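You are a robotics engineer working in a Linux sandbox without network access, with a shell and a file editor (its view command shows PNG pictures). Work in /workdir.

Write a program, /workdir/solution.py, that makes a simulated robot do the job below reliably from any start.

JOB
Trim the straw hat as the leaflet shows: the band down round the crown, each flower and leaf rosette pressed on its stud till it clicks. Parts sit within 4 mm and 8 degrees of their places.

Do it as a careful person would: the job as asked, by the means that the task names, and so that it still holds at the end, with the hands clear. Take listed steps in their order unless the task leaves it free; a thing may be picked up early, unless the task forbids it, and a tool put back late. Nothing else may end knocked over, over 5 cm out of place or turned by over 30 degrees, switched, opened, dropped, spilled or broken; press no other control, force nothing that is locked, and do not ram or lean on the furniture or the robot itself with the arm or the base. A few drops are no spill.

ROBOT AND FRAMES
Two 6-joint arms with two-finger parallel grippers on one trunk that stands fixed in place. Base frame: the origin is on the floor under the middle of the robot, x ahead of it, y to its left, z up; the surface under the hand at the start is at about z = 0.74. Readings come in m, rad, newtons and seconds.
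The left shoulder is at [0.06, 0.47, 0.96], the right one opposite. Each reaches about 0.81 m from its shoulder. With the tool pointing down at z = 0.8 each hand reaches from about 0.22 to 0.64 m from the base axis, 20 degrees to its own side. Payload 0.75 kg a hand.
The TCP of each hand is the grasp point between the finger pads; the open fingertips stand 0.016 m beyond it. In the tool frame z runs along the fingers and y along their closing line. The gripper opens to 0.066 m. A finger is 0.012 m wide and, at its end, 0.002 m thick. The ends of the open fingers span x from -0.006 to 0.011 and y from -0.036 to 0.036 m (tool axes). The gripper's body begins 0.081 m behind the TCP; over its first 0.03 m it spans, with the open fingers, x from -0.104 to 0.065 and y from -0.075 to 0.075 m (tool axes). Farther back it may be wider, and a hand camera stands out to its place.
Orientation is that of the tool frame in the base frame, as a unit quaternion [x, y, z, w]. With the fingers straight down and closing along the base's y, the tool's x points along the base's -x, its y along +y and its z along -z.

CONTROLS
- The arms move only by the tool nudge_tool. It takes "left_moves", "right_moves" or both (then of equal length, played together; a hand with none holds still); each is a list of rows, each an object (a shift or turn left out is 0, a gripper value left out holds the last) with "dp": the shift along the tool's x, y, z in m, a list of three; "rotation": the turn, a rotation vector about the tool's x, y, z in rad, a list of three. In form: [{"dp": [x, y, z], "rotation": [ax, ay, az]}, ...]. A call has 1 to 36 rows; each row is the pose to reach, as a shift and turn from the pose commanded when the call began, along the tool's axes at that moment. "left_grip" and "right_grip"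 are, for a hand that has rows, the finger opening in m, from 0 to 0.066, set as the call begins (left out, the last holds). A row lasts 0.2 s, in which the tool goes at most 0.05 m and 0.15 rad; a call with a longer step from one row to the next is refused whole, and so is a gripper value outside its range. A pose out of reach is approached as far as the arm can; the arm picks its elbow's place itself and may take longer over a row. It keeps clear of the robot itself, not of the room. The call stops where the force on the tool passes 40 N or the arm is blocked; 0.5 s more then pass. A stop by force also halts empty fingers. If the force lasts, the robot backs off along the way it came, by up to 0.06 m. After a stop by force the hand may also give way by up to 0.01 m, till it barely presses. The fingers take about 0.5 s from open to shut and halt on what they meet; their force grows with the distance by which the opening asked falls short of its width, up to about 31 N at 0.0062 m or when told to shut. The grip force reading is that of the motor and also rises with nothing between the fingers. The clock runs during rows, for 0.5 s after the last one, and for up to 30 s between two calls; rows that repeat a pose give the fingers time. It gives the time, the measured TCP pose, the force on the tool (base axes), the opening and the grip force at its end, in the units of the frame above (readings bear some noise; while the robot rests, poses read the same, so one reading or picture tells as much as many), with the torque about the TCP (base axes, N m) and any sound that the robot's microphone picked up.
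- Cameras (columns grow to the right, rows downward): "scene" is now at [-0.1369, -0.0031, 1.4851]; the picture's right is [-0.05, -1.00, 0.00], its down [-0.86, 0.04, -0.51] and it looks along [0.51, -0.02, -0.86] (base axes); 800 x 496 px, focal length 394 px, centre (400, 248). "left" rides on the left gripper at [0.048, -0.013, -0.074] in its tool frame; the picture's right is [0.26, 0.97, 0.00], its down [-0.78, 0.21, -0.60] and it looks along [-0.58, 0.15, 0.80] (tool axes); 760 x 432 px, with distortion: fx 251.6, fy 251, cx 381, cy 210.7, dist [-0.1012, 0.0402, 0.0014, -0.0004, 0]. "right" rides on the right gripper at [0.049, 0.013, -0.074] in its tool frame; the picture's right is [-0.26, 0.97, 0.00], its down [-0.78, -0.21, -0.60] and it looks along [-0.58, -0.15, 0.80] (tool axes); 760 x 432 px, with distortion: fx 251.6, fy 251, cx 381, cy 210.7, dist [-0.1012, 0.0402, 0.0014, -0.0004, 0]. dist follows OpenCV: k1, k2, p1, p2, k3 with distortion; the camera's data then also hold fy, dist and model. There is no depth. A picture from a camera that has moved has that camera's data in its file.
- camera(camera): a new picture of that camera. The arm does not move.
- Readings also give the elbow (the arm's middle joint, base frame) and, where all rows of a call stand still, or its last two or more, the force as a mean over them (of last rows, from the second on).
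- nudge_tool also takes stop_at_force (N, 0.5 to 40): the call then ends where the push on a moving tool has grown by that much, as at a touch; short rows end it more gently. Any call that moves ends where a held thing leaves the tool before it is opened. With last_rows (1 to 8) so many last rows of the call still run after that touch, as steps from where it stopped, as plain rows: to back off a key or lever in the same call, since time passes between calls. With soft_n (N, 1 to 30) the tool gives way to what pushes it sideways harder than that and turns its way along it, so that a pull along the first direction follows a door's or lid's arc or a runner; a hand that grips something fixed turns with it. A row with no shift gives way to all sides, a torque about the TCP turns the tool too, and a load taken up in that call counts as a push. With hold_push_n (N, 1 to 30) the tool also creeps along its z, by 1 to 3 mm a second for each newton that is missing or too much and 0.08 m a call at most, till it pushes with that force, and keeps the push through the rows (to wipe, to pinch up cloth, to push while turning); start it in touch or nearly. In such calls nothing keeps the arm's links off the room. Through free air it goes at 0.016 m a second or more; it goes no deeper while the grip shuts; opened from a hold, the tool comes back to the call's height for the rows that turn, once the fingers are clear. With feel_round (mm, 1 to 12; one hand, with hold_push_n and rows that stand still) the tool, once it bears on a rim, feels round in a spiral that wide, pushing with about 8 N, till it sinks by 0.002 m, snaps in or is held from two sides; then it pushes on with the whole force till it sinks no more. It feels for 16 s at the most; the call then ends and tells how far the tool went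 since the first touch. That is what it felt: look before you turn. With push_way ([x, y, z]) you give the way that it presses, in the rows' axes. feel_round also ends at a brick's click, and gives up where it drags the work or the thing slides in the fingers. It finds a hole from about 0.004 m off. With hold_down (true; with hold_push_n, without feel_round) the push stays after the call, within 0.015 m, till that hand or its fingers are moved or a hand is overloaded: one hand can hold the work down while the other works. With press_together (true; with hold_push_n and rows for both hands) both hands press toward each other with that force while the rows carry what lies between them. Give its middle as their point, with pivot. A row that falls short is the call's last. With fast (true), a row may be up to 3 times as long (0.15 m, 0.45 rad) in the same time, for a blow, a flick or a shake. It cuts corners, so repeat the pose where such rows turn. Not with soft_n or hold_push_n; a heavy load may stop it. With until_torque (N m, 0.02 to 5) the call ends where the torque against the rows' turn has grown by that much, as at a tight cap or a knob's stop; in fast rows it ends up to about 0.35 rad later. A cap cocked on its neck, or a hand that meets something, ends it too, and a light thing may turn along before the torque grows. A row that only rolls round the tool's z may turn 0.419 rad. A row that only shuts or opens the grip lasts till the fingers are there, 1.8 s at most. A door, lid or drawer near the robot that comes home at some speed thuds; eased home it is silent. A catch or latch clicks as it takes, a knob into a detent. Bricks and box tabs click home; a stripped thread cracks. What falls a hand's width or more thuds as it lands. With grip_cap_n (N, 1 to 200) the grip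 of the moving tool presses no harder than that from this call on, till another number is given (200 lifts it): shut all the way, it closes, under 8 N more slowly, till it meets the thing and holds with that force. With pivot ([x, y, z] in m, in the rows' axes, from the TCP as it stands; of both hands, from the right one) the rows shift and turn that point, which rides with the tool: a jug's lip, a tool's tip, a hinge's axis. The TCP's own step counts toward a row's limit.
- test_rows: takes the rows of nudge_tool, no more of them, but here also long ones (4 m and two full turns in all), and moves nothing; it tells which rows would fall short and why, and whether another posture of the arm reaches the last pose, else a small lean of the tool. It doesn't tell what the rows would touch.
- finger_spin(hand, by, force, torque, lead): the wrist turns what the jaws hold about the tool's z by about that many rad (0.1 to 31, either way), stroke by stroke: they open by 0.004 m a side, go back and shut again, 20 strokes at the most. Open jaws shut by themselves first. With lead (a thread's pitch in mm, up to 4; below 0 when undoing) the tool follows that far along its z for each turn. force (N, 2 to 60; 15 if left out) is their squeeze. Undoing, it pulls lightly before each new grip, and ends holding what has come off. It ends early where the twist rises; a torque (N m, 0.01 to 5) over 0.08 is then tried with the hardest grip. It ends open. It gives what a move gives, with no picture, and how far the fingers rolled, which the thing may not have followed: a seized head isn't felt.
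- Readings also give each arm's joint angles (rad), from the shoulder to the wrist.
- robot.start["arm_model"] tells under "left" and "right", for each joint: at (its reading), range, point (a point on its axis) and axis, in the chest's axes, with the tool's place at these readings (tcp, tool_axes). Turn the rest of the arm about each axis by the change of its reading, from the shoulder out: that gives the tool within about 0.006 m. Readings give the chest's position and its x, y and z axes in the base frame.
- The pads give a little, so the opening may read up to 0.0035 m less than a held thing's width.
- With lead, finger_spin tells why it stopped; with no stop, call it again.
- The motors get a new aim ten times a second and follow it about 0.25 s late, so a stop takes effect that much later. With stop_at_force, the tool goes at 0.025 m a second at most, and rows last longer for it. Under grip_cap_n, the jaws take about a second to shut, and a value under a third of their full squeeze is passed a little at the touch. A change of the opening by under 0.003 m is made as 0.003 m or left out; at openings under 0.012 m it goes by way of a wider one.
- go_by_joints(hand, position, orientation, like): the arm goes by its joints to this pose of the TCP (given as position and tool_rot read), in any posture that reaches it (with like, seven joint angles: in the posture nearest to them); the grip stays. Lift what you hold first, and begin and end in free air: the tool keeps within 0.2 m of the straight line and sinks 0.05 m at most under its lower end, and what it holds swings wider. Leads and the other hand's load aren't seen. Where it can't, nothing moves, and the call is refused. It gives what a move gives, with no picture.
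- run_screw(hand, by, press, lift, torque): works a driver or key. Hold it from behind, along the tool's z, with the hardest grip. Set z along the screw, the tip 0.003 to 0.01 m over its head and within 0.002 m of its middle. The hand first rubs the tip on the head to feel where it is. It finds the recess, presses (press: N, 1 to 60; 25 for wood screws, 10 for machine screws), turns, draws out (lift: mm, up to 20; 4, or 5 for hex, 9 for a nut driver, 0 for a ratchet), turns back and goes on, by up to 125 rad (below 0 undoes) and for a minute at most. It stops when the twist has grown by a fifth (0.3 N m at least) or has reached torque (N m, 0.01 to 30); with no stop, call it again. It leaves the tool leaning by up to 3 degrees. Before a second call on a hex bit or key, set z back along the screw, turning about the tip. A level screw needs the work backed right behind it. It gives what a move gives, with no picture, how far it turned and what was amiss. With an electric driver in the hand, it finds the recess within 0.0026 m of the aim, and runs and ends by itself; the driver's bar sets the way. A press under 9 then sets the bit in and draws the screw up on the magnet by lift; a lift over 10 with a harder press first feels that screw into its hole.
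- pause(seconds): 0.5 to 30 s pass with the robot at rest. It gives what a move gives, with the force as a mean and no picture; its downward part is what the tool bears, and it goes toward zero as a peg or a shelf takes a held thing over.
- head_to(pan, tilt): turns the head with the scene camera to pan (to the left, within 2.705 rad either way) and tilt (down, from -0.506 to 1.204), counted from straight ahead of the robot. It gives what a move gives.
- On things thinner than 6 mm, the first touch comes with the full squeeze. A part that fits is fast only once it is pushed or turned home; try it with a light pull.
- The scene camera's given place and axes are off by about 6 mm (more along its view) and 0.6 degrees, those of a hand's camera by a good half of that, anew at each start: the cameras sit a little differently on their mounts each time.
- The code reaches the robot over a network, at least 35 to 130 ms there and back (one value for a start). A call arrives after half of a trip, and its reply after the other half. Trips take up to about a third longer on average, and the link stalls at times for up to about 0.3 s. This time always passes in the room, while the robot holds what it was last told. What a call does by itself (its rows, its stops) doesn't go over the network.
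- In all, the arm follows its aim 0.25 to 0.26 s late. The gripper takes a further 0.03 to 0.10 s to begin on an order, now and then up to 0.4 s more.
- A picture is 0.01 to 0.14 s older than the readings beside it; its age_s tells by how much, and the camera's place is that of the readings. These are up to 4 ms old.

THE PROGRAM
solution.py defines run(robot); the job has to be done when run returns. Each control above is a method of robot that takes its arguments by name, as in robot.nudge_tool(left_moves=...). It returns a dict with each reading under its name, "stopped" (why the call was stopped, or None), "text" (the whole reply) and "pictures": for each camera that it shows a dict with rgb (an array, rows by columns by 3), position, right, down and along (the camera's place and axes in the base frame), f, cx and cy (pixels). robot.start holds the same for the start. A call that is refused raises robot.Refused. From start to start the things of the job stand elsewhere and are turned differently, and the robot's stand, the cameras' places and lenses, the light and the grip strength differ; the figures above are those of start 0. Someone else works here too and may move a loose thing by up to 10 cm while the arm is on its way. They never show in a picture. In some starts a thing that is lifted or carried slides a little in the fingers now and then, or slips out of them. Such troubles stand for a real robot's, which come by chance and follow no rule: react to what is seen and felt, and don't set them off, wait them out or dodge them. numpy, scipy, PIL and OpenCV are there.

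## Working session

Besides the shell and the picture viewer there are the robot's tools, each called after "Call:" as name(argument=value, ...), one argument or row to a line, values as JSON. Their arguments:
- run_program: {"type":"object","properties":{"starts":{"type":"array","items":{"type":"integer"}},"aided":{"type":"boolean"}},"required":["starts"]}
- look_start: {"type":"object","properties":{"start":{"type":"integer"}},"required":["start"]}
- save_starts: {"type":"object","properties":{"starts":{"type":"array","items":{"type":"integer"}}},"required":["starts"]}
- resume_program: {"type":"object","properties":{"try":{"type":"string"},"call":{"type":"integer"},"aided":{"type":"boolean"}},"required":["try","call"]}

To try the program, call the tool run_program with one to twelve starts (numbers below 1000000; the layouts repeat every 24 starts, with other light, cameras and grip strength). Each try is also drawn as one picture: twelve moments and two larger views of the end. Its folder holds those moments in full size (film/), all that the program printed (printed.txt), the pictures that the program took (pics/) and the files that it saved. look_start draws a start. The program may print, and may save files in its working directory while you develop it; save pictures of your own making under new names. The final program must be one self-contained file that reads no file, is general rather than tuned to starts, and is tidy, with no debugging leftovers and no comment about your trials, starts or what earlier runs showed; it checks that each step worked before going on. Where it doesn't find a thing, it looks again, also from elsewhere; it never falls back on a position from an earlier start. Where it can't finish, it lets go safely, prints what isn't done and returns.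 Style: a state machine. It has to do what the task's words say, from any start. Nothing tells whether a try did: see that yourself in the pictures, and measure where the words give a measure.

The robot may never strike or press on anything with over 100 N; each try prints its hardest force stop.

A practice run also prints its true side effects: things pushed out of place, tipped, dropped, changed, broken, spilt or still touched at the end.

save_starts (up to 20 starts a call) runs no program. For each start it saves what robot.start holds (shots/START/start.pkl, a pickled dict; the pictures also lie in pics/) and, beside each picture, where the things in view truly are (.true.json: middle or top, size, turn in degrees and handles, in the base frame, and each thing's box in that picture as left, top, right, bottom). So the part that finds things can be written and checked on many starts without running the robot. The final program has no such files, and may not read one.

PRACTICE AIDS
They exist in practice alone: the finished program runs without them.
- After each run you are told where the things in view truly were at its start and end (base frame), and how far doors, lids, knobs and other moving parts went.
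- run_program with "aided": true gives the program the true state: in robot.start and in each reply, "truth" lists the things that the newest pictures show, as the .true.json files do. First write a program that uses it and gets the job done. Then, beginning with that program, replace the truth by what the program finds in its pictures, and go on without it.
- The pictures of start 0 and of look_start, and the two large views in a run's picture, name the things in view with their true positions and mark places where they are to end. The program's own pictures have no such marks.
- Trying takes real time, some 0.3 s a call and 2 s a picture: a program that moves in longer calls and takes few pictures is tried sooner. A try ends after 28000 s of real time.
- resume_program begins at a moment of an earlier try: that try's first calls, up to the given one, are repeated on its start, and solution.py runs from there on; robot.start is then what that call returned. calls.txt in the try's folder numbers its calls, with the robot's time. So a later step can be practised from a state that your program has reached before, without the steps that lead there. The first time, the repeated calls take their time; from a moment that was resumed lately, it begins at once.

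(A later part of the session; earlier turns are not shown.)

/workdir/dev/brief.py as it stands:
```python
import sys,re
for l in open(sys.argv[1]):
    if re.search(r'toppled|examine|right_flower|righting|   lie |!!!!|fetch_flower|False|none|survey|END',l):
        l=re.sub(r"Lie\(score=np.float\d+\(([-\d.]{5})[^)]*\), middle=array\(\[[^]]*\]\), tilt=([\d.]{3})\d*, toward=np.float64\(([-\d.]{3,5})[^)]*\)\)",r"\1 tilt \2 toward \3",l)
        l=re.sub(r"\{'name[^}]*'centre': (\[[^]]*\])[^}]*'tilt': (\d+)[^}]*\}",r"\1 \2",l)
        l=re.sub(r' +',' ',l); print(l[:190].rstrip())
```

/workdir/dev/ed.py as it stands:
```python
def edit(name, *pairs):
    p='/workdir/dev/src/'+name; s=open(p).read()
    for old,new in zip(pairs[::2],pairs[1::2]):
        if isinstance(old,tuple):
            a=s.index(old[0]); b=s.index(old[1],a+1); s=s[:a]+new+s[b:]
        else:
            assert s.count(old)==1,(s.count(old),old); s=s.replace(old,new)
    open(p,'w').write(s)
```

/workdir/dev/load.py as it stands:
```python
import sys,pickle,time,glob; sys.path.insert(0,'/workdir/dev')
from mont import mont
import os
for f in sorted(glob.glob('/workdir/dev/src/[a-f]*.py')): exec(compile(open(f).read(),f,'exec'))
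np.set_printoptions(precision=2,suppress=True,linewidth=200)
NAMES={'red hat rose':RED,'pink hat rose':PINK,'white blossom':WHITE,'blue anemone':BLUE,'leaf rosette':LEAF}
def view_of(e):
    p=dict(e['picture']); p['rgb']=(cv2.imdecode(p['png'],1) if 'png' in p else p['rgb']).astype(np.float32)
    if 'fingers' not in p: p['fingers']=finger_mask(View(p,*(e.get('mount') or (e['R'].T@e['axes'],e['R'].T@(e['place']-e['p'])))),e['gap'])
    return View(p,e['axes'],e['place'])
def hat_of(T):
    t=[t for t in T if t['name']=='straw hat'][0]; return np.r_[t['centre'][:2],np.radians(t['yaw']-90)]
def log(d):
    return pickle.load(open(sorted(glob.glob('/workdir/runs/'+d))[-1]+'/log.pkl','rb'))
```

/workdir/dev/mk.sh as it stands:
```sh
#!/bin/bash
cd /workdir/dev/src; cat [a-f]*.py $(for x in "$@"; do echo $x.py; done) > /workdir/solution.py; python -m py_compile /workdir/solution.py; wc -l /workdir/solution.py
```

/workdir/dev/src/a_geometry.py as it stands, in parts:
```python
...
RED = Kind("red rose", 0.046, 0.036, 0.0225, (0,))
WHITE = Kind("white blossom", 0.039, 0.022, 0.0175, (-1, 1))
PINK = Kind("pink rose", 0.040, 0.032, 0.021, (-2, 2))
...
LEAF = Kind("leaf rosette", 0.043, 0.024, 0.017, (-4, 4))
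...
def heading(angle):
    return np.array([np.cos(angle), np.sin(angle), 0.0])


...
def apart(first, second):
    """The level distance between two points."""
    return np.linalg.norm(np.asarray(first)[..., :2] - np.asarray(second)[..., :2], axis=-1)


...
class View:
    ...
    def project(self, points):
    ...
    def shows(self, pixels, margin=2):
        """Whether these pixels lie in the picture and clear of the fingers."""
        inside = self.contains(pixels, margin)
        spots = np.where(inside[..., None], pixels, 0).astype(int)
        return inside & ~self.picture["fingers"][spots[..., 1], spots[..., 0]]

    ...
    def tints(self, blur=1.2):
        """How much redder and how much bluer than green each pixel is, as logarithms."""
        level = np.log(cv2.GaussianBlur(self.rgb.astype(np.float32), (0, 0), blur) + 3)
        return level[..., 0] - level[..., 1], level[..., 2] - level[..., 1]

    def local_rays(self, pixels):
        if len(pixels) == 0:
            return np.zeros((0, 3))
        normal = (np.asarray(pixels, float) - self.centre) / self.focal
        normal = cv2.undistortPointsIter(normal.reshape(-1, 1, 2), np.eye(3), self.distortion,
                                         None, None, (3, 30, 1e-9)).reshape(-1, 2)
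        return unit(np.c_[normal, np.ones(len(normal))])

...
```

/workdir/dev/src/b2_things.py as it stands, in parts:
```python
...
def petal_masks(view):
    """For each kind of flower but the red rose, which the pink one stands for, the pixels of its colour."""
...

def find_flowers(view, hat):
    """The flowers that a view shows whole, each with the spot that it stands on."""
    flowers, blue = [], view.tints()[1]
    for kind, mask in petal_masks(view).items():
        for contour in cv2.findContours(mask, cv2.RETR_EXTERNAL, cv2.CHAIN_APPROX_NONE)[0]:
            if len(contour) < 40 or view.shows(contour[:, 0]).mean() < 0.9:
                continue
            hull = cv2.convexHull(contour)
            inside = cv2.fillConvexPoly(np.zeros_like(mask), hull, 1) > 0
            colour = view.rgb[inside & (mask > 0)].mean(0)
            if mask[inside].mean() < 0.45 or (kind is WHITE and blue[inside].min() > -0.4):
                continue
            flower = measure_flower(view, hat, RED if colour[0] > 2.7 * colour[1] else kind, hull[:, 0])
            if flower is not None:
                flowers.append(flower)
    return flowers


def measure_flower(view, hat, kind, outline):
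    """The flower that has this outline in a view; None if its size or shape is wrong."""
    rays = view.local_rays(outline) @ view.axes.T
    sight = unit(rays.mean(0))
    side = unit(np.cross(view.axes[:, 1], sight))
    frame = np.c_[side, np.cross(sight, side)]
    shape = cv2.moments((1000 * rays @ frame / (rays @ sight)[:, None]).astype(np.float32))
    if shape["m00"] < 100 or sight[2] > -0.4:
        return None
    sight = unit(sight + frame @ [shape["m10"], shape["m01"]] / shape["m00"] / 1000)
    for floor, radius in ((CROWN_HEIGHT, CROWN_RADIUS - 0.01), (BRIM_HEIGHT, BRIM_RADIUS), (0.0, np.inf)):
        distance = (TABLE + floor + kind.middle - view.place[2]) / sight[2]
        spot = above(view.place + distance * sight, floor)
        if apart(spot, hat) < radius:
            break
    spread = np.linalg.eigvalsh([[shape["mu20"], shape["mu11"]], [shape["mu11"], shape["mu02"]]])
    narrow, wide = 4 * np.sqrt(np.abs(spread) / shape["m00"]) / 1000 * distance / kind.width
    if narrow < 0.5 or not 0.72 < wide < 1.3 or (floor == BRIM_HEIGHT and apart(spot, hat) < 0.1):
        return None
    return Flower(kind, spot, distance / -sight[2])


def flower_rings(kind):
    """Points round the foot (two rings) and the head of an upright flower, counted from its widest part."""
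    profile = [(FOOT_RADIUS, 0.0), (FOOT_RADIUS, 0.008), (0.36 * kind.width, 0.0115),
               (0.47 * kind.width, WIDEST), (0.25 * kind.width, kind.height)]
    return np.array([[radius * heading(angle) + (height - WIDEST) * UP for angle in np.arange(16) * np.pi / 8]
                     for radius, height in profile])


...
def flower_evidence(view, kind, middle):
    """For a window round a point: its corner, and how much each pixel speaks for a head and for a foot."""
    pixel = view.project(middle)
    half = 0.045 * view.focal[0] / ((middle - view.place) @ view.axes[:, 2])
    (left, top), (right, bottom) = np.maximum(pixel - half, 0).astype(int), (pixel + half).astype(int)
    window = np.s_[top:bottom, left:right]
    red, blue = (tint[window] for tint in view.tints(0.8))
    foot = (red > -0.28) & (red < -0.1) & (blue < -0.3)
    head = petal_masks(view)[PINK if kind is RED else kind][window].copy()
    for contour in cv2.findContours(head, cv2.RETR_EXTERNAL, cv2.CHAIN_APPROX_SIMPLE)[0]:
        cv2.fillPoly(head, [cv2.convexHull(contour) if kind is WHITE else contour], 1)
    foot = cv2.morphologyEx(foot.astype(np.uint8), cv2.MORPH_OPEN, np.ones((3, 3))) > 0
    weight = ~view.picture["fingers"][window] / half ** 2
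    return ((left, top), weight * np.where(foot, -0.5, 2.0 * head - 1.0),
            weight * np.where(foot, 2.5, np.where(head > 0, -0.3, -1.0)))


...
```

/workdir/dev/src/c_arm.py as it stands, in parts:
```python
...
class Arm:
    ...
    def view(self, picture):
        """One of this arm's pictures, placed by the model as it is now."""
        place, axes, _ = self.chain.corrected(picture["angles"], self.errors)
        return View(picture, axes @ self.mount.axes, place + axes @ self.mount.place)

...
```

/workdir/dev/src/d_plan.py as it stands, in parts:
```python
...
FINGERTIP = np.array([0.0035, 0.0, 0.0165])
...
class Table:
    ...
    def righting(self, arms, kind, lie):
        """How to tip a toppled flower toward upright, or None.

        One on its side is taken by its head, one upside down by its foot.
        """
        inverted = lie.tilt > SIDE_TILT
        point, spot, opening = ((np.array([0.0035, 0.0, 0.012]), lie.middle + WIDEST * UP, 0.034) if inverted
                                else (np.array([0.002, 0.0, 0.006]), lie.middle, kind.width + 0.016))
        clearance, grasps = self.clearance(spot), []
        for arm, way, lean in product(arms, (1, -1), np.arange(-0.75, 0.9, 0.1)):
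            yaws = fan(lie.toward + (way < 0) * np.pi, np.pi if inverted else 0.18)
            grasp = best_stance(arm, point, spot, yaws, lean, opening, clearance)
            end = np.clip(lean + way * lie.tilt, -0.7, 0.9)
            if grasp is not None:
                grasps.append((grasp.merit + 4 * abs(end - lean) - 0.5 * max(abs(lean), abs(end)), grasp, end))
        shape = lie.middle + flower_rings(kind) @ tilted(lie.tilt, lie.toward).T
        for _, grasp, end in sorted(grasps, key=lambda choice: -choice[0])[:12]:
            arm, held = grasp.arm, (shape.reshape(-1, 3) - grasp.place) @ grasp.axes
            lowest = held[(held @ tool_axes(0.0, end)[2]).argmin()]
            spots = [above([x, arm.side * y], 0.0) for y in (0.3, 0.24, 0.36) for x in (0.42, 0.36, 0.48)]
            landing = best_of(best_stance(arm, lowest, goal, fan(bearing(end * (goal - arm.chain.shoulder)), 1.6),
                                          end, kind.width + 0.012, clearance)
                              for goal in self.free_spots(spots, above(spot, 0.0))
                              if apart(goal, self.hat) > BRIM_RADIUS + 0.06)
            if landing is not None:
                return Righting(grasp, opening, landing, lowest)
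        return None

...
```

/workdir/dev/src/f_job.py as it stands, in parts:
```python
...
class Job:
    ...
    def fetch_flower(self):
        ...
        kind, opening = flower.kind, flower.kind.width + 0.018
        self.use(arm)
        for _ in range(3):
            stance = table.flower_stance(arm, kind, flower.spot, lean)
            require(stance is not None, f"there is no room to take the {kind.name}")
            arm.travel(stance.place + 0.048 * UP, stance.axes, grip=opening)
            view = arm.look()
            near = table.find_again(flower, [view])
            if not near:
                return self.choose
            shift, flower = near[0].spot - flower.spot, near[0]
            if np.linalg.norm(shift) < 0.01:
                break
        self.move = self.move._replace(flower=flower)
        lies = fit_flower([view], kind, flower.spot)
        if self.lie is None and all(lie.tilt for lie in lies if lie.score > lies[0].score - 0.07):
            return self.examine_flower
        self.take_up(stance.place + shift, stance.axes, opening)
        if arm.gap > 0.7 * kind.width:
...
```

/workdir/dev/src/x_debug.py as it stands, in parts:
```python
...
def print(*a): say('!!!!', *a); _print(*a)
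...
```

```bash
cd /workdir; python dev/brief.py runs/026_start21/out.txt | grep -v "survey$" | cut -c1-150 | head -70; echo; python dev/brief.py runs/026_start13/out.txt | grep -v "survey$" | cut -c1-150| head -32
```

```text
toppled blue anemone side ([0.431, -0.556, 0.753], 63)
toppled pink rose side ([0.462, -0.484, 0.756], 0)
toppled white blossom over ([0.549, -0.238, 0.753], 64)
toppled leaf rosette side ([0.291, -0.318, 0.755], 62)
toppled red rose side ([0.473, -0.347, 0.757], 58)
t=1121 call=610 pic=107 fetch_flower right red rose [ 477.5 -336. 740. ] lean 0.42 stud 0 merit -0.2
 hold none 108 0.0409
t=1150 call=622 pic=109 examine_flower
 lie 0.504 tilt 1.0 toward 1.147 [0.472, -0.347, 0.757] 58
t=1198 call=648 pic=114 right_flower
 righting right [ 481.1 -336.2 763.1] z [-21.5 -47.6 -85.3] x [-35. -77.7 52.3] 0.0 right [ 482.8 -291.3 766.2] z [ 44.6 -23.7 -86.3] x [-76.2 40.5 -5
t=1254 call=673 pic=114 fetch_flower right red rose [ 482.3 -301.4 740. ] lean 0.42 stud 0 merit -0.1
t=1317 call=710 pic=118 fetch_flower right white blossom [ 586.1 -254.1 740. ] lean 0.32 stud 1 merit -0.5
t=1327 call=715 pic=119 fetch_flower right white blossom [ 333.1 -251.3 740. ] lean 0.42 stud 1 merit -0.6
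t=1515 call=835 pic=143 fetch_flower right white blossom [ 584.6 -254.9 740. ] lean 0.42 stud None merit -1.8
t=2336 call=1389 pic=268 fetch_flower left pink rose [569.4 222.4 740. ] lean 0.42 stud -2 merit -0.2
t=2408 call=1429 pic=272 fetch_flower right pink rose [ 468.4 -478.8 740. ] lean 0.42 stud 2 merit -0.5
t=2477 call=1466 pic=276 fetch_flower left blue anemone [693.2 212.8 740. ] lean 0.55 stud -3 merit -0.3
t=2550 call=1505 pic=280 fetch_flower right blue anemone [ 432.9 -551.7 740. ] lean 0.42 stud 3 merit -0.3
t=2894 call=1721 pic=325 fetch_flower right blue anemone [ 432.4 -553.3 740. ] lean 0.42 stud 3 merit -0.2
t=3017 call=1800 pic=342 fetch_flower right blue anemone [ 433.1 -551.7 740. ] lean 0.42 stud 3 merit -0.2
t=3292 call=1980 pic=381 fetch_flower right blue anemone [ 432.3 -553. 740. ] lean 0.42 stud 3 merit -0.2
t=3413 call=2059 pic=398 fetch_flower right blue anemone [ 433.4 -551.9 740. ] lean 0.42 stud 3 merit -0.2
t=3429 call=2065 pic=399 fetch_flower right leaf rosette [ 629.6 -271.9 740. ] lean 0.42 stud 4 merit -0.0
t=3497 call=2102 pic=403 fetch_flower right leaf rosette [ 292.1 -315.3 740. ] lean 0.42 stud None merit -1.9
t=3506 call=2106 pic=404 examine_flower
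 lie 0.284 tilt 1.0 toward 3.614 [0.291, -0.318, 0.755] 62
t=3556 call=2132 pic=409 right_flower
 righting right [ 289.6 -318.6 763.9] z [ 4.5 2.3 -99.9] x [-88.9 -45.5 -5. ] -0.4 right [ 413.5 -356.4 765.1] z [ 59.3 -25.2 -76.5] x [ 70.4 -29.9 64
t=3616 call=2161 pic=409 fetch_flower right leaf rosette [ 421.5 -359.8 740. ] lean 0.42 stud None merit -1.8
t=3681 call=2197 pic=413 fetch_flower left leaf rosette [416.7 -14.7 816. ] lean 0.42 stud -4 merit 6.7
!!!! Not done: the white blossom on stud -1, the blue anemone on stud 3
END t=3816 {'band': 1, 'toppled': 1, 'survey': 15, 'turn': 9, 'red rose': 2, 'white blossom': 19, 'pink rose': 2, 'blue anemone': 18, 'leaf rosette': 

toppled pink rose side ([0.688, 0.245, 0.755], 69)
toppled blue anemone side ([0.561, 0.161, 0.753], 63)
toppled white blossom side ([0.304, -0.301, 0.753], 63)
toppled red rose side ([0.353, -0.269, 0.757], 59)
toppled leaf rosette side ([0.488, -0.271, 0.752], 61)
t=575 call=327 pic=59 fetch_flower right red rose [ 347.3 -274.9 740. ] lean 0.32 stud 0 merit -0.4
t=592 call=332 pic=60 examine_flower
 lie 0.497 tilt 1.0 toward 5.316 [0.353, -0.269, 0.757] 59
t=640 call=358 pic=65 right_flower
 righting right [ 351.1 -277.6 764.2] z [-52.8 53.5 -66. ] x [ 46.4 -47. -75.1] -2.5 right [ 477.7 -293.2 766.5] z [ 21.7 -7. -97.4] x [ 92.6 -30. 22.
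t=686 call=378 pic=65 fetch_flower right red rose [ 483.2 -300.6 740. ] lean 0.32 stud 0 merit -0.4
t=757 call=417 pic=70 fetch_flower right white blossom [ 302.6 -303.4 740. ] lean 0.42 stud -1 merit -0.4
t=765 call=421 pic=71 fetch_flower right white blossom [ 290.5 -474.5 740. ] lean 0.42 stud -1 merit -0.5
t=1297 call=780 pic=149 fetch_flower right white blossom [ 302.2 -304.8 740. ] lean 0.32 stud 1 merit -1.3
t=1311 call=785 pic=150 examine_flower
 lie 0.364 tilt 1.0 toward 6.565 [0.304, -0.301, 0.753] 63
t=1360 call=811 pic=155 right_flower
 righting right [ 309.4 -302.9 762.6] z [-24.6 -2.7 -96.9] x [-96.3 -10.4 24.7] -0.2 right [ 477.4 -245.3 766.7] z [ 72.4 -14.4 -67.5] x [-66.2 13.2 -
t=1414 call=835 pic=155 fetch_flower right white blossom [ 489.2 -231.8 740. ] lean 0.32 stud 1 merit -1.1
t=1526 call=912 pic=172 fetch_flower right white blossom [ 508.6 -251.9 740. ] lean 0.32 stud 1 merit -0.7
t=1788 call=1087 pic=211 fetch_flower left pink rose [675.6 237.4 740. ] lean 0.42 stud -2 merit -0.3
 hold none 212 0.0331
t=1823 call=1103 pic=213 examine_flower
 lie 0.432 tilt 1.0 toward 3.940 [0.703, 0.237, 0.755] 64
t=1849 call=1119 pic=216 right_flower
 righting None
!!!! right_flower: there is no room to take the toppled pink rose
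t=1952 call=1190 pic=232 fetch_flower right pink rose [ 535.5 -399.8 740. ] lean 0.42 stud 2 merit -0.5
t=2026 call=1226 pic=236 fetch_flower left pink rose [694.1 229.6 740. ] lean 0.55 stud -2 merit -0.6
t=2042 call=1233 pic=237 examine_flower
 lie 0.413 tilt 1.0 toward 3.950 [0.703, 0.237, 0.755] 64
t=2048 call=1238 pic=238 right_flower
```

```bash
cd /workdir/dev; cat > m.py <<'E'
from load import *
ims=[]
for d,i in (('026_start21',118),('026_start21',143),('026_start21',280),('026_start13',70),('026_start13',155),('026_start13',172),('026_start13',151),('026_start13',152)):
    e=log(d)[i]; v=view_of(e); tip=e['p']+e['R']@FINGERTIP
    t=min([t for t in e['truth'] if t['name'] in NAMES],key=lambda t:apart(t['centre'],tip)); kind=NAMES[t['name']]
    print(d,i,t['name'],t['centre'],t['tilt'],[ (f.kind.name,f.spot) for f in find_flowers(v,e['hat']) if apart(f.spot,t['centre'])<0.04])
    px=v.project(np.array(t['centre'])).astype(int); m=petal_masks(v)[kind]
    a=np.pad(v.rgb,((200,200),(200,200),(0,0)))[px[1]+110:px[1]+290,px[0]+110:px[0]+290]; b=np.pad(m+0.5*v.picture['fingers'],200)[px[1]+110:px[1]+290,px[0]+110:px[0]+290]
    ims.append(np.vstack([a,np.dstack([b*170]*3)]))
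cv2.imwrite('/tmp/a.png',np.hstack(ims).clip(0,255).astype(np.uint8)[...,::-1])
E
rm -f /tmp/a.png; python m.py
```

```text
026_start21 118 white blossom [0.575, -0.263, 0.753] 63 []
026_start21 143 white blossom [0.575, -0.263, 0.753] 63 []
026_start21 280 blue anemone [0.431, -0.556, 0.753] 63 []
026_start13 70 white blossom [0.304, -0.301, 0.753] 63 []
026_start13 155 white blossom [0.511, -0.243, 0.753] 63 []
026_start13 172 white blossom [0.511, -0.243, 0.753] 63 []
026_start13 151 white blossom [0.304, -0.301, 0.753] 63 [('white blossom', array([ 0.3 , -0.31,  0.74]))]
026_start13 152 white blossom [0.304, -0.301, 0.753] 63 [('white blossom', array([ 0.3 , -0.3 ,  0.74]))]
```

View /tmp/a.png

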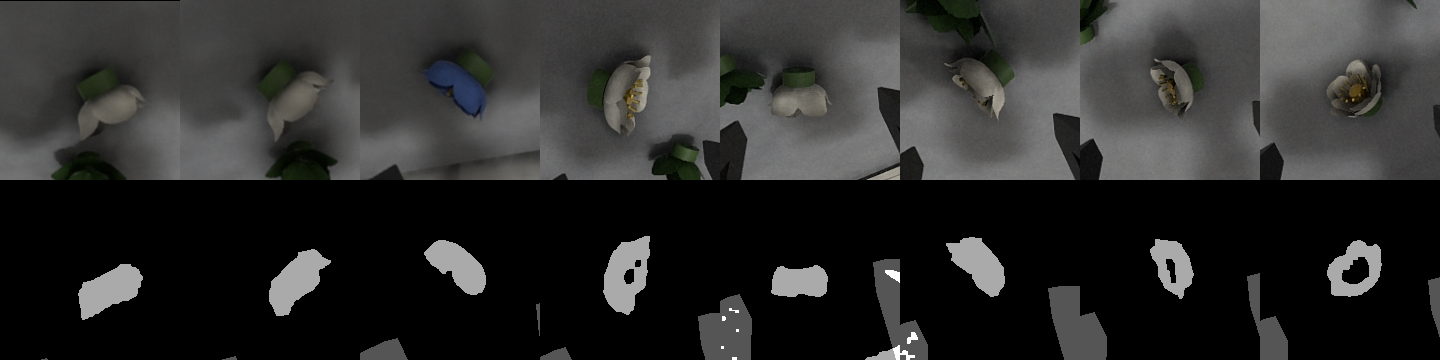

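```bash
cd /workdir/dev; cat > m.py <<'E'
from ed import edit
edit('b2_things.py',
("def find_flowers(view, hat):", "    rays = view.local_rays(outline)"),
'''def foot_mask(view):
    """The pixels that have the green of a flower's foot."""
    red, blue = view.tints(0.8)
    green = (red > -0.28) & (red < -0.1) & (blue < -0.3)
    return cv2.morphologyEx(green.astype(np.uint8), cv2.MORPH_OPEN, np.ones((3, 3))) > 0


def find_flowers(view, hat):
    """The flowers that a view shows whole, each with the spot that it stands on."""
    flowers, blue, feet = [], view.tints()[1], foot_mask(view)
    for kind, mask in petal_masks(view).items():
        for contour in cv2.findContours(mask, cv2.RETR_EXTERNAL, cv2.CHAIN_APPROX_NONE)[0]:
            if len(contour) < 40 or view.shows(contour[:, 0]).mean() < 0.9:
                continue
            hull = cv2.convexHull(contour)
            inside = cv2.fillConvexPoly(np.zeros_like(mask), hull, 1) > 0
            beside = cv2.polylines(np.zeros_like(mask), [hull], True, 1, 2 + len(contour) // 12) > 0
            foot_shows = kind is not LEAF and feet[beside].mean() > 0.04
            yellow_heart = blue[inside].min() < -0.4
            if mask[inside].mean() < 0.45 or (kind is WHITE and not yellow_heart and not foot_shows):
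                continue
            colour = view.rgb[inside & (mask > 0)].mean(0)
            flower = measure_flower(view, hat, RED if colour[0] > 2.7 * colour[1] else kind, hull[:, 0],
                                    0.35 if foot_shows else 0.5)
            if flower is not None:
                flowers.append(flower)
    return flowers


def measure_flower(view, hat, kind, outline, narrowest):
    """The flower that has this outline in a view; None if its size or shape is wrong."""
''',
"    if narrow < 0.5 or", "    if narrow < narrowest or",
'''    red, blue = (tint[window] for tint in view.tints(0.8))
    foot = (red > -0.28) & (red < -0.1) & (blue < -0.3)
    head = petal_masks(view)[PINK if kind is RED else kind][window].copy()
''','''    foot, head = foot_mask(view)[window], petal_masks(view)[PINK if kind is RED else kind][window].copy()
''',
"    foot = cv2.morphologyEx(foot.astype(np.uint8), cv2.MORPH_OPEN, np.ones((3, 3))) > 0\n    weight", "    weight")
edit('f_job.py',
'''            if not near:
                return self.choose
            shift, flower''','''            if not near:
                return self.examine_flower if self.lie is None else self.choose
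            shift, flower''')
edit('d_plan.py',
"product(arms, (1, -1), np.arange(-0.75, 0.9, 0.1)):", "product(arms, (1, -1, 0), np.arange(-0.75, 0.9, 0.1)):",
"np.pi if inverted else 0.18)", "0.18 if way and not inverted else np.pi)",
"        One on its side is taken by its head, one upside down by its foot.\n",
"        One on its side is taken by its head, one upside down by its foot. Where the hand\n        has no room to tip it, it is only carried to a free spot.\n")
E
python m.py; cat > m.py <<'E'
from load import *
from collections import Counter
C=Counter()
for d in ['026_start21','026_start13','026_start7','025_start10','025_start2','025_start22']:
    L=log(d)
    for i,e in enumerate(L):
        if e['hat'] is None or e['tag'] in('calibrate_arms','x') or (i>160 and e['tag']=='survey'): continue
        v=view_of(e); T=[t for t in e['truth'] if t['name'] in NAMES]
        fs=find_flowers(v,e['hat'])
        for f in fs:
            ok=[t for t in T if NAMES[t['name']] is f.kind and apart(t['centre'],f.spot)<0.03]
            C['ok' if ok else 'bad']+=1
            if not ok and 0.1<f.spot[0]<0.72 and e['gap']>0.05 and abs(f.spot[1])<0.6:
                n=min(T,key=lambda t:apart(t['centre'],f.spot),default=None); print(d,i,e['tag'],f.kind.name,f.spot,round(f.doubt,2),n and (n['name'],n['centre']))
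        for t in T:
            if t['tilt']>30 and np.linalg.norm(np.array(t['centre'])-v.place)<0.25 and v.shows(v.project(np.array(t['centre'])+0.022*np.array([heading(a) for a in range(6)]))).all():
                C[t['name'],any(f.kind is NAMES[t['name']] and apart(t['centre'],f.spot)<0.03 for f in fs)]+=1
print(sorted(C.items(),key=str))
E
python m.py | tail -50
```

```text
026_start21 419 inspect white blossom [0.48 0.09 0.74] 0.58 ('blue anemone', [0.467, 0.098, 0.756])
025_start22 40 fetch_band white blossom [ 0.56 -0.08  0.82] 0.16 ('blue anemone', [0.497, -0.254, 0.751])
[('bad', 12), ('ok', 785), (('blue anemone', True), 5), (('leaf rosette', False), 12), (('leaf rosette', True), 14), (('pink hat rose', True), 36), (('red hat rose', True), 18), (('white blossom', False), 6), (('white blossom', True), 19)]
```

```bash
cd /workdir/dev; cat > m.py <<'E'
from load import *
ims=[]
for d in ['026_start21','026_start13','026_start7']:
    L=log(d)
    for i,e in enumerate(L):
        if e['hat'] is None or e['tag'] in('calibrate_arms','x') or (i>160 and e['tag']=='survey'): continue
        v=view_of(e); T=[t for t in e['truth'] if t['name'] in ('leaf rosette','white blossom') and t['tilt']>30]
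        for t in T:
            if np.linalg.norm(np.array(t['centre'])-v.place)<0.25 and v.shows(v.project(np.array(t['centre'])+0.022*np.array([heading(a) for a in range(6)]))).all():
                if not any(f.kind is NAMES[t['name']] and apart(t['centre'],f.spot)<0.03 for f in find_flowers(v,e['hat'])):
                    px=v.project(np.array(t['centre'])).astype(int); m=petal_masks(v)[NAMES[t['name']]]; print(d,i,e['tag'],end='; ')
                    a=np.pad(v.rgb,((200,200),(200,200),(0,0)))[px[1]+160:px[1]+240,px[0]+160:px[0]+240]; b=np.pad(m+0.5*v.picture['fingers'],200)[px[1]+160:px[1]+240,px[0]+160:px[0]+240]
                    ims.append(np.vstack([a*1.5,np.dstack([b*170]*3)]))
cv2.imwrite('/tmp/a.png',np.hstack(ims).clip(0,255).astype(np.uint8)[...,::-1])
E
rm -f /tmp/a.png; python m.py
```

```text
026_start21 86 turn_hat; 026_start21 92 turn_hat; 026_start21 95 turn_hat; 026_start21 115 fetch_flower; 026_start21 119 fetch_flower; 026_start21 120 fetch_flower; 026_start21 407 examine_flower; 026_start13 61 examine_flower; 026_start13 62 examine_flower; 026_start13 63 examine_flower; 026_start13 64 examine_flower; 026_start13 70 fetch_flower; 026_start13 89 survey; 026_start13 143 survey; 026_start13 154 examine_flower; 026_start7 55 survey; 026_start7 141 survey; 026_start7 273 examine_flower; 
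```

View /tmp/a.png

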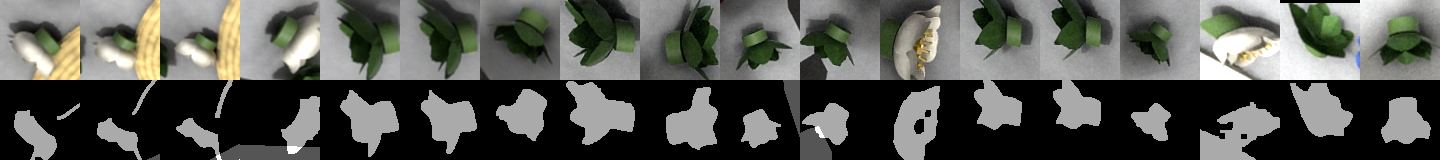

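```bash
cd /workdir/dev; cat > m.py <<'E'
from load import *
import inspect
src=open('src/b2_things.py').read(); a=src.index('def measure_flower'); b=src.index('def flower_rings')
exec(src[a:b].replace("    if narrow <","    M.append((kind.name,spot,narrow,wide,narrowest))\n    if narrow <"))
for d,ii in (('026_start21',(86,92,115,119,407)),('026_start13',(61,62,63,64,70,89,143,154)),('026_start7',(55,141,273))):
    L=log(d)
    for i in ii:
        e=L[i]; M=[]; v=view_of(e); fs=find_flowers(v,e['hat']); T=[t for t in e['truth'] if t['name'] in ('leaf rosette','white blossom') and t['tilt']>30]
        print(d,i,[(m[0][:4],round(float(m[2]),2),round(float(m[3]),2),m[4]) for m in M if any(apart(t['centre'],m[1])<0.03 for t in T)])
E
python m.py
```

```text
026_start21 86 []
026_start21 92 []
026_start21 115 []
026_start21 119 []
026_start21 407 []
026_start13 61 []
026_start13 62 []
026_start13 63 []
026_start13 64 []
026_start13 70 []
026_start13 89 []
026_start13 143 []
026_start13 154 []
026_start7 55 []
026_start7 141 []
026_start7 273 []
```

```bash
cd /workdir/dev; sed -i 's/^import inspect/import load/; s/^for d,ii in/load.measure_flower=measure_flower\nfor d,ii in/' m.py; python m.py
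```

```text
026_start21 86 [('leaf', 0.2, 0.38, 0.5)]
026_start21 92 [('leaf', 0.22, 0.36, 0.5)]
026_start21 115 [('leaf', 0.24, 0.4, 0.5)]
026_start21 119 [('leaf', 0.58, 0.71, 0.5)]
026_start21 407 [('leaf', 0.63, 0.64, 0.5)]
026_start13 61 [('leaf', 0.6, 0.71, 0.5), ('leaf', 0.13, 0.36, 0.5)]
026_start13 62 [('leaf', 0.63, 0.69, 0.5)]
026_start13 63 [('leaf', 0.61, 0.67, 0.5), ('whit', 0.79, 0.94, 0.5)]
026_start13 64 [('leaf', 0.17, 0.39, 0.5), ('whit', 0.6, 0.92, 0.5)]
026_start13 70 [('leaf', 0.66, 0.72, 0.5), ('leaf', 0.19, 0.4, 0.5), ('whit', 0.5, 0.91, 0.5)]
026_start13 89 [('leaf', 0.6, 0.7, 0.5)]
026_start13 143 [('leaf', 0.6, 0.69, 0.5)]
026_start13 154 [('leaf', 0.57, 0.7, 0.5), ('leaf', 0.19, 0.4, 0.5), ('whit', 0.52, 0.93, 0.35)]
026_start7 55 [('leaf', 0.19, 0.39, 0.5)]
026_start7 141 []
026_start7 273 [('leaf', 0.62, 0.64, 0.5)]
```

```bash
cd /workdir/dev; python - <<'E'
from ed import edit
edit('b2_things.py', "not 0.72 < wide < 1.3", "not (0.6 if kind is LEAF else 0.72) < wide < 1.3", "0.35 if foot_shows else 0.5)", "0.35 if foot_shows else 0.47)")
E
cat > m.py <<'E'
from load import *
from collections import Counter
C=Counter()
for d in ['026_start21','026_start13','026_start7','025_start10','025_start2','025_start22','025_start11']:
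    L=log(d)
    for i,e in enumerate(L):
        if e['hat'] is None or e['tag'] in('calibrate_arms','x') or (i>160 and e['tag']=='survey'): continue
        v=view_of(e); T=[t for t in e['truth'] if t['name'] in NAMES]
        fs=find_flowers(v,e['hat'])
        for f in fs:
            ok=[t for t in T if NAMES[t['name']] is f.kind and apart(t['centre'],f.spot)<0.03]
            C['ok' if ok else 'bad']+=1
            if not ok and 0.1<f.spot[0]<0.72 and e['gap']>0.05 and abs(f.spot[1])<0.6:
                n=min(T,key=lambda t:apart(t['centre'],f.spot),default=None); print(d,i,e['tag'],f.kind.name,f.spot,round(f.doubt,2),n and (n['name'],n['centre']))
        for t in T:
            if t['tilt']>30 and np.linalg.norm(np.array(t['centre'])-v.place)<0.25 and v.shows(v.project(np.array(t['centre'])+0.022*np.array([heading(a) for a in range(6)]))).all():
                C[t['name'],any(f.kind is NAMES[t['name']] and apart(t['centre'],f.spot)<0.03 for f in fs)]+=1
print(sorted(C.items(),key=str))
E
python m.py | tail -30; ./mk.sh x_debug
```

```text
026_start21 419 inspect white blossom [0.48 0.09 0.74] 0.58 ('blue anemone', [0.467, 0.098, 0.756])
025_start22 40 fetch_band white blossom [ 0.56 -0.08  0.82] 0.16 ('blue anemone', [0.497, -0.254, 0.751])
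[('bad', 13), ('ok', 941), (('blue anemone', True), 5), (('leaf rosette', False), 2), (('leaf rosette', True), 24), (('pink hat rose', True), 36), (('red hat rose', True), 18), (('white blossom', False), 5), (('white blossom', True), 20)]
2152 /workdir/solution.py
```

Call:
run_program(
  starts=[0,1,3,4,6,8],
  aided=true,
)

```text
start 0: the program ran to its end; ended at 1065 s after 599 calls; force stops 0; side effects: none; picture: runs/027_start0/film.png
truly, at the start (base frame, m): straw hat middle [0.491, 0.004, 0.778], turned -92.0 degrees; blue hat band middle [0.394, 0.277, 0.756], turned -86.0 degrees; leaf rosette middle [0.39, -0.197, 0.752], turned 66.0 degrees; blue anemone middle [0.277, -0.413, 0.751], turned -39.0 degrees; pink hat rose middle [0.646, 0.352, 0.756], turned 0.0 degrees; white blossom middle [0.522, -0.412, 0.751], turned 106.0 degrees; red hat rose middle [0.488, -0.313, 0.758], turned -61.0 degrees; white blossom middle [0.295, -0.125, 0.751], turned 92.0 degrees; pink hat rose middle [0.443, -0.417, 0.756], turned 85.0 degrees; blue anemone middle [0.553, 0.244, 0.751], turned -76.0 degrees; leaf rosette middle [0.489, -0.231, 0.752], turned -108.0 degrees; large orange ribbon reel middle [0.778, -0.458, 0.753], turned -70.0 degrees; leaflet middle [0.782, -0.06, 0.873], turned -89.0 degrees
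truly, at the end (base frame, m): straw hat middle [0.486, 0.004, 0.778], turned -92.0 degrees; blue hat band middle [0.486, 0.004, 0.76], turned -106.0 degrees; leaf rosette middle [0.549, 0.107, 0.757], turned 94.0 degrees; blue anemone middle [0.481, -0.116, 0.756], turned -55.0 degrees; pink hat rose middle [0.43, 0.11, 0.761], turned -70.0 degrees; white blossom middle [0.379, -0.052, 0.756], turned -164.0 degrees; red hat rose middle [0.366, 0.008, 0.763], turned -22.0 degrees; white blossom middle [0.384, 0.068, 0.756], turned 109.0 degrees; pink hat rose middle [0.421, -0.098, 0.761], turned -126.0 degrees; blue anemone middle [0.49, 0.123, 0.756], turned -103.0 degrees; leaf rosette middle [0.543, -0.102, 0.757], turned 9.0 degrees; drilled block middle [0.508, 0.855, 0.761], turned -90.0 degrees
The hat is trimmed.

start 1: the program ran to its end; ended at 1124 s after 614 calls; force stops 0; side effects: none; picture: runs/027_start1/film.png
truly, at the start (base frame, m): straw hat middle [0.501, -0.05, 0.778], turned -94.0 degrees; blue hat band middle [0.452, 0.25, 0.756], turned -91.0 degrees; leaf rosette middle [0.415, -0.323, 0.752], turned -99.0 degrees; blue anemone middle [0.526, -0.339, 0.751], turned 89.0 degrees; pink hat rose middle [0.584, 0.222, 0.756], turned -161.0 degrees; white blossom middle [0.444, -0.413, 0.751], turned -158.0 degrees; red hat rose middle [0.512, -0.261, 0.758], turned 55.0 degrees; white blossom middle [0.618, -0.257, 0.751], turned 135.0 degrees; pink hat rose middle [0.569, -0.431, 0.756], turned -165.0 degrees; blue anemone middle [0.695, 0.337, 0.751], turned 23.0 degrees; leaf rosette middle [0.374, -0.41, 0.752], turned 92.0 degrees
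truly, at the end (base frame, m): straw hat middle [0.443, -0.019, 0.778], turned -94.0 degrees; blue hat band middle [0.442, -0.018, 0.76], turned -83.0 degrees; leaf rosette middle [0.496, -0.126, 0.757], turned 65.0 degrees; blue anemone middle [0.434, -0.139, 0.756], turned -151.0 degrees; pink hat rose middle [0.39, 0.089, 0.761], turned 162.0 degrees; white blossom middle [0.343, 0.048, 0.756], turned 99.0 degrees; red hat rose middle [0.323, -0.01, 0.763], turned 77.0 degrees; white blossom middle [0.335, -0.072, 0.756], turned 160.0 degrees; pink hat rose middle [0.375, -0.119, 0.761], turned -25.0 degrees; blue anemone middle [0.452, 0.1, 0.756], turned -66.0 degrees; leaf rosette middle [0.508, 0.081, 0.757], turned 155.0 degrees
The hat is trimmed.

start 3: the program ran to its end; ended at 1384 s after 793 calls; force stops 0; side effects: none; picture: runs/027_start3/film.png
truly, at the start (base frame, m): straw hat middle [0.492, -0.03, 0.778], turned -92.0 degrees; blue hat band middle [0.379, 0.278, 0.756], turned 96.0 degrees; leaf rosette middle [0.312, -0.266, 0.752], turned -136.0 degrees; blue anemone middle [0.518, -0.349, 0.751], turned 101.0 degrees; pink hat rose middle [0.554, 0.22, 0.756], turned -72.0 degrees; white blossom middle [0.385, -0.493, 0.751], turned 2.0 degrees; red hat rose middle [0.306, -0.35, 0.758], turned -110.0 degrees; white blossom middle [0.497, -0.47, 0.751], turned 25.0 degrees; pink hat rose middle [0.578, -0.253, 0.756], turned 84.0 degrees; blue anemone middle [0.594, 0.382, 0.751], turned -136.0 degrees; leaf rosette middle [0.429, -0.23, 0.752], turned -117.0 degrees
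truly, at the end (base frame, m): straw hat middle [0.442, -0.007, 0.778], turned -90.0 degrees; blue hat band middle [0.441, -0.007, 0.76], turned 68.0 degrees; leaf rosette middle [0.501, 0.095, 0.757], turned -106.0 degrees; blue anemone middle [0.442, -0.127, 0.756], turned -116.0 degrees; pink hat rose middle [0.382, 0.097, 0.761], turned -104.0 degrees; white blossom middle [0.338, 0.053, 0.756], turned 75.0 degrees; red hat rose middle [0.322, -0.007, 0.763], turned -34.0 degrees; white blossom middle [0.338, -0.067, 0.756], turned 136.0 degrees; pink hat rose middle [0.382, -0.111, 0.761], turned -159.0 degrees; blue anemone middle [0.442, 0.113, 0.756], turned -175.0 degrees; leaf rosette middle [0.503, -0.11, 0.757], turned 29.0 degrees
calibrate_arms: the hat's studs were not found
The hat is trimmed.

start 4: the program ran to its end; ended at 1216 s after 689 calls; force stops 0; side effects: none; picture: runs/027_start4/film.png
truly, at the start (base frame, m): straw hat middle [0.5, -0.019, 0.778], turned -91.0 degrees; blue hat band middle [0.466, 0.271, 0.756], turned 86.0 degrees; leaf rosette middle [0.382, -0.443, 0.752], turned -60.0 degrees; blue anemone middle [0.642, -0.36, 0.751], turned -151.0 degrees; pink hat rose middle [0.66, 0.224, 0.756], turned -13.0 degrees; white blossom middle [0.543, -0.296, 0.751], turned 56.0 degrees; red hat rose middle [0.513, -0.397, 0.758], turned -81.0 degrees; white blossom middle [0.389, -0.279, 0.751], turned -94.0 degrees; pink hat rose middle [0.547, -0.216, 0.756], turned -98.0 degrees; blue anemone middle [0.676, 0.34, 0.751], turned 139.0 degrees; leaf rosette middle [0.472, -0.249, 0.752], turned 156.0 degrees; drilled block middle [0.608, 0.855, 0.761], turned -90.0 degrees
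truly, at the end (base frame, m): straw hat middle [0.444, 0.017, 0.778], turned -92.0 degrees; blue hat band middle [0.445, 0.017, 0.76], turned 69.0 degrees; leaf rosette middle [0.51, 0.119, 0.757], turned 0.0 degrees; blue anemone middle [0.44, -0.103, 0.756], turned -44.0 degrees; pink hat rose middle [0.388, 0.123, 0.761], turned -81.0 degrees; white blossom middle [0.338, -0.039, 0.756], turned 124.0 degrees; red hat rose middle [0.324, 0.022, 0.763], turned -30.0 degrees; white blossom middle [0.343, 0.081, 0.756], turned -1.0 degrees; pink hat rose middle [0.38, -0.085, 0.761], turned 11.0 degrees; blue anemone middle [0.449, 0.137, 0.756], turned 50.0 degrees; leaf rosette middle [0.501, -0.091, 0.757], turned -54.0 degrees
The hat is trimmed.

start 6: the program ran to its end; ended at 1106 s after 630 calls; force stops 0; side effects: none; picture: runs/027_start6/film.png
truly, at the start (base frame, m): straw hat middle [0.507, -0.008, 0.778], turned -93.0 degrees; blue hat band middle [0.436, 0.296, 0.756], turned -78.0 degrees; leaf rosette middle [0.577, -0.364, 0.752], turned 82.0 degrees; blue anemone middle [0.539, -0.22, 0.751], turned 60.0 degrees; pink hat rose middle [0.646, 0.247, 0.756], turned -29.0 degrees; white blossom middle [0.537, -0.297, 0.751], turned -75.0 degrees; red hat rose middle [0.514, -0.467, 0.758], turned 71.0 degrees; white blossom middle [0.388, -0.21, 0.751], turned 85.0 degrees; pink hat rose middle [0.621, -0.224, 0.756], turned -111.0 degrees; blue anemone middle [0.609, 0.401, 0.751], turned -33.0 degrees; leaf rosette middle [0.376, -0.34, 0.752], turned -104.0 degrees
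truly, at the end (base frame, m): straw hat middle [0.505, 0.003, 0.778], turned -94.0 degrees; blue hat band middle [0.504, 0.004, 0.76], turned -99.0 degrees; leaf rosette middle [0.556, -0.106, 0.757], turned -152.0 degrees; blue anemone middle [0.497, -0.117, 0.756], turned 160.0 degrees; pink hat rose middle [0.451, 0.11, 0.761], turned -92.0 degrees; white blossom middle [0.397, -0.051, 0.756], turned -8.0 degrees; red hat rose middle [0.385, 0.01, 0.763], turned 130.0 degrees; white blossom middle [0.405, 0.069, 0.756], turned 149.0 degrees; pink hat rose middle [0.438, -0.097, 0.761], turned -49.0 degrees; blue anemone middle [0.512, 0.122, 0.756], turned -88.0 degrees; leaf rosette middle [0.572, 0.101, 0.757], turned -41.0 degrees
The hat is trimmed.

start 8: the program ran to its end; ended at 1143 s after 612 calls; force stops 0; side effects: none; picture: runs/027_start8/film.png
truly, at the start (base frame, m): straw hat middle [0.415, -0.028, 0.778], turned -94.0 degrees; blue hat band middle [0.332, 0.304, 0.756], turned -74.0 degrees; leaf rosette middle [0.297, -0.388, 0.752], turned -118.0 degrees; blue anemone middle [0.388, -0.429, 0.751], turned -165.0 degrees; pink hat rose middle [0.49, 0.271, 0.756], turned -113.0 degrees; white blossom middle [0.607, -0.301, 0.751], turned -121.0 degrees; red hat rose middle [0.314, -0.249, 0.758], turned 70.0 degrees; white blossom middle [0.468, -0.274, 0.751], turned -28.0 degrees; pink hat rose middle [0.374, -0.327, 0.756], turned 38.0 degrees; blue anemone middle [0.648, 0.23, 0.751], turned -128.0 degrees; leaf rosette middle [0.5, -0.376, 0.752], turned 106.0 degrees
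truly, at the end (base frame, m): straw hat middle [0.444, -0.009, 0.778], turned -88.0 degrees; blue hat band middle [0.444, -0.009, 0.76], turned 161.0 degrees; leaf rosette middle [0.502, 0.095, 0.757], turned -59.0 degrees; blue anemone middle [0.447, -0.129, 0.756], turned 17.0 degrees; pink hat rose middle [0.381, 0.093, 0.761], turned -126.0 degrees; white blossom middle [0.341, -0.072, 0.756], turned -96.0 degrees; red hat rose middle [0.324, -0.012, 0.763], turned 110.0 degrees; white blossom middle [0.338, 0.048, 0.756], turned 20.0 degrees; pink hat rose middle [0.387, -0.115, 0.761], turned 172.0 degrees; blue anemone middle [0.44, 0.111, 0.756], turned 166.0 degrees; leaf rosette middle [0.507, -0.113, 0.757], turned -85.0 degrees; drilled block middle [0.508, 0.855, 0.761], turned -90.0 degrees
The hat is trimmed.
```

```bash
cd /workdir; rm -rf runs/*/pics; for d in runs/027_*; do echo $d held $(grep -c "held band" $d/out.txt) touch $(grep -c "   touch" $d/out.txt) press $(grep -c "   press" $d/out.txt) click $(grep -c " click" $d/out.txt); grep -h "^END\|!!!!\|   \.\.\|False\|none\|examine\|survey$" $d/out.txt | cut -c1-200; done; head -20 runs/027_start3/out.txt | cut -c1-200
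```

```text
runs/027_start0 held 5 touch 11 press 6 click 9
!!!! The hat is trimmed.
END t=1065 {'band': 1, 'red rose': 1, 'white blossom': 2, 'pink rose': 2, 'blue anemone': 2, 'leaf rosette': 3, 'turn': 102}
runs/027_start1 held 5 touch 10 press 7 click 9
!!!! The hat is trimmed.
END t=1124 {'band': 1, 'turn': 1, 'red rose': 1, 'white blossom': 2, 'pink rose': 2, 'blue anemone': 2, 'leaf rosette': 3}
runs/027_start3 held 5 touch 10 press 6 click 9
!!!! calibrate_arms: the hat's studs were not found
t=657 call=399 pic=75 examine_flower
!!!! The hat is trimmed.
END t=1384 {'trouble': 1, ('recovery', np.int64(0)): 1, 'survey': 1, 'calibration': 1, 'band': 1, 'turn': 1, 'red rose': 1, 'white blossom': 3, 'pink rose': 2, 'blue anemone': 2, 'leaf rosette': 3}
runs/027_start4 held 6 touch 12 press 6 click 9
!!!! The hat is trimmed.
END t=1216 {'band': 1, 'turn': 1, 'red rose': 1, 'white blossom': 3, 'pink rose': 2, 'blue anemone': 2, 'leaf rosette': 3}
runs/027_start6 held 7 touch 12 press 2 click 9
!!!! The hat is trimmed.
END t=1106 {'band': 1, 'red rose': 1, 'white blossom': 3, 'pink rose': 2, 'blue anemone': 2, 'leaf rosette': 3, 'turn': 103}
runs/027_start8 held 5 touch 12 press 3 click 9
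   hold 39 False gap 0.04 foot-nom [-0.5 -0.   0.4] free None true (array([ 1.8, -1.4,  0.9]), 1)
!!!! The hat is trimmed.
END t=1143 {'band': 1, 'red rose': 1, 'turn': 1, 'white blossom': 2, 'pink rose': 2, 'blue anemone': 2, 'leaf rosette': 3}
t=0 call=0 pic=0 prepare
t=17 call=12 pic=0 calibrate_arms
   cal 0 2 [491.1 -24. ]
   cal 0 3 [491.  -23.7]
   cal 0 4 [491.  -23.6]
   cal 0 4 [491.  -23.6]
   cal 1 5 [459.6 -12.6]
   cal 2 6 [448.7 -12.6]
   cal 3 7 [450.  -9.]
   cal 4 8 [450.3  -6.9]
   cal 5 9 [455.   -3.8]
   cal 6 10 [454.9  -3.7]
!!!! calibrate_arms: the hat's studs were not found
t=220 call=145 pic=28 recover
t=220 call=145 pic=28 prepare
t=240 call=157 pic=28 calibrate_arms
   cal 10 10 [393.9 -33.6]
   cal 11 11 [394.6 -33.3]
   cal 12 12 [394.7 -33.3]
   cal 12 12 [399.  -36.3]
```

```bash
cd /workdir/dev; cat > m.py <<'E'
from load import *
import sys
for d in sorted(glob.glob('/workdir/runs/02[5-7]_*')):
    L=log(os.path.basename(d)); last={}; print(os.path.basename(d),end=': ')
    for i,e in enumerate(L):
        for t in e['truth']:
            if t['name'] in ('straw hat','blue hat band'):
                p=last.get(t['name']); last[t['name']]=t
                if p and apart(p['centre'],t['centre'])>0.025 and (t['name']=='straw hat' or t['centre'][2]<0.758 and p['centre'][2]<0.758) and e['tag']!='turn_hat': print(i,e['tag'],t['name'],p['centre'],'->',t['centre'],p['yaw'],t['yaw'],end='; ')
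    print()
E
python m.py; sed -n 20,30p ../runs/027_start3/out.txt | cut -c1-200;  grep -B6 -A6 examine ../runs/027_start3/out.txt | cut -c1-200
```

```text
025_start10: 
025_start11: 
025_start2: 21 fetch_band blue hat band [0.363, 0.367, 0.756] -> [0.392, 0.305, 0.756] 22.0 23.0; 
025_start21: 
025_start22: 
025_start5: 
026_start13: 
026_start21: 
026_start7: 
027_start0: 
027_start1: 
027_start3: 11 calibrate_arms straw hat [0.492, -0.03, 0.778] -> [0.395, -0.034, 0.778] -92.0 -92.0; 
027_start4: 
027_start6: 
027_start8: 11 calibrate_arms straw hat [0.415, -0.028, 0.778] -> [0.418, 0.036, 0.778] -94.0 -94.0; 
   cal 12 12 [399.  -36.3]
   hat [399.  -36.3] 177.8 true ([0.395, -0.034], 178.0)
   leaflet [730. -85.  -6.] (0.7115, -0.087, -5.0) band [385.9 277.7 754.3   0.3  -0.8] [0.379, 0.278, 0.756]
   flowers 10 whi[292 -29 744] pin[561 218 740] blu[602 381 740] red[ 309 -352  740] blu[ 521 -354  740] whi[ 386 -496  740] whi[ 499 -475  740] pin[ 582 -258  740] lea[ 433 -231  740] lea[ 316 -266  
t=381 call=254 pic=50 fetch_band
   held band 51 [382.7 271.8 858.   -0.   -1.3] hat [399.  -36.3] ([0.376, 0.275, 0.86], 0)
t=421 call=269 pic=52 lower_band
   held band 53 [395.6 -38.7 864.8  -0.2  -0.5] hat [398.7 -36.9] ([0.391, -0.035, 0.866], 0)
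   held band 55 [397.8 -38.9 846.3  -0.2  -0.4] hat [399. -37.] ([0.393, -0.036, 0.847], 0)
   held band 57 [397.4 -38.  821.6  -0.3   0.4] hat [398.9 -36.8] ([0.394, -0.035, 0.823], 1)
   held band 59 [397.3 -37.7 808.2  -0.2  -0. ] hat [398.8 -36.8] ([0.394, -0.034, 0.81], 1)
   hold 71 True gap 0.0412 foot-nom [ 0.7 -0.2 -1. ] free [ 0.7 -0.2 -1. ] true (array([-2.8, -0.8,  0.8]), 0)
t=592 call=366 pic=72 seat_flower
   hold 72 True gap 0.0412 foot-nom [ 0.7 -0.2 -1. ] free [ 0.2 -0.1 -0.6] true (array([-4.3,  2.6,  0.4]), 0)
   hold 73 True gap 0.0412 foot-nom [ 0.6 -0.2 -1.1] free [ 1.  -0.3 -1.4] true (array([-4.2,  3.4,  0.5]), 0)
   touch [ 0.3 -0.1  4.5] push 4.2 F [-0.7 -1.7  7.8] click dt 30 [ 68.  43.  87. -31.  38.  68.]
t=639 call=393 pic=74 fetch_flower left white blossom [292.1 -29.1 744. ] lean 0.32 stud -1 merit -0.6
t=657 call=399 pic=75 examine_flower
t=705 call=425 pic=80 fetch_flower right white blossom [ 499.2 -474.6  740. ] lean 0.32 stud 1 merit -0.8
   hold 81 True gap 0.0351 foot-nom [ 0.6 -0.4  0.1] free [ 0.6 -0.4  0.1] true (array([-4.2,  1.1,  1.4]), 0)
t=730 call=436 pic=82 seat_flower
   hold 82 True gap 0.0351 foot-nom [ 0.8 -0.4  0.3] free [-0.7 -0.1  2.1] true (array([-1.8,  4.1,  1.7]), 0)
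   hold 83 True gap 0.0351 foot-nom [ 0.2 -0.3 -0.3] free [ 4.3 -1.1 -5.3] true (array([-2.5,  4.3,  1.6]), 0)
   touch [0.5 0.9 4.2] push 4.8 F [-0.7 -0.7  6.2]  dt 25 [ 57.  35. 100.  -7.  26.  11.]
```

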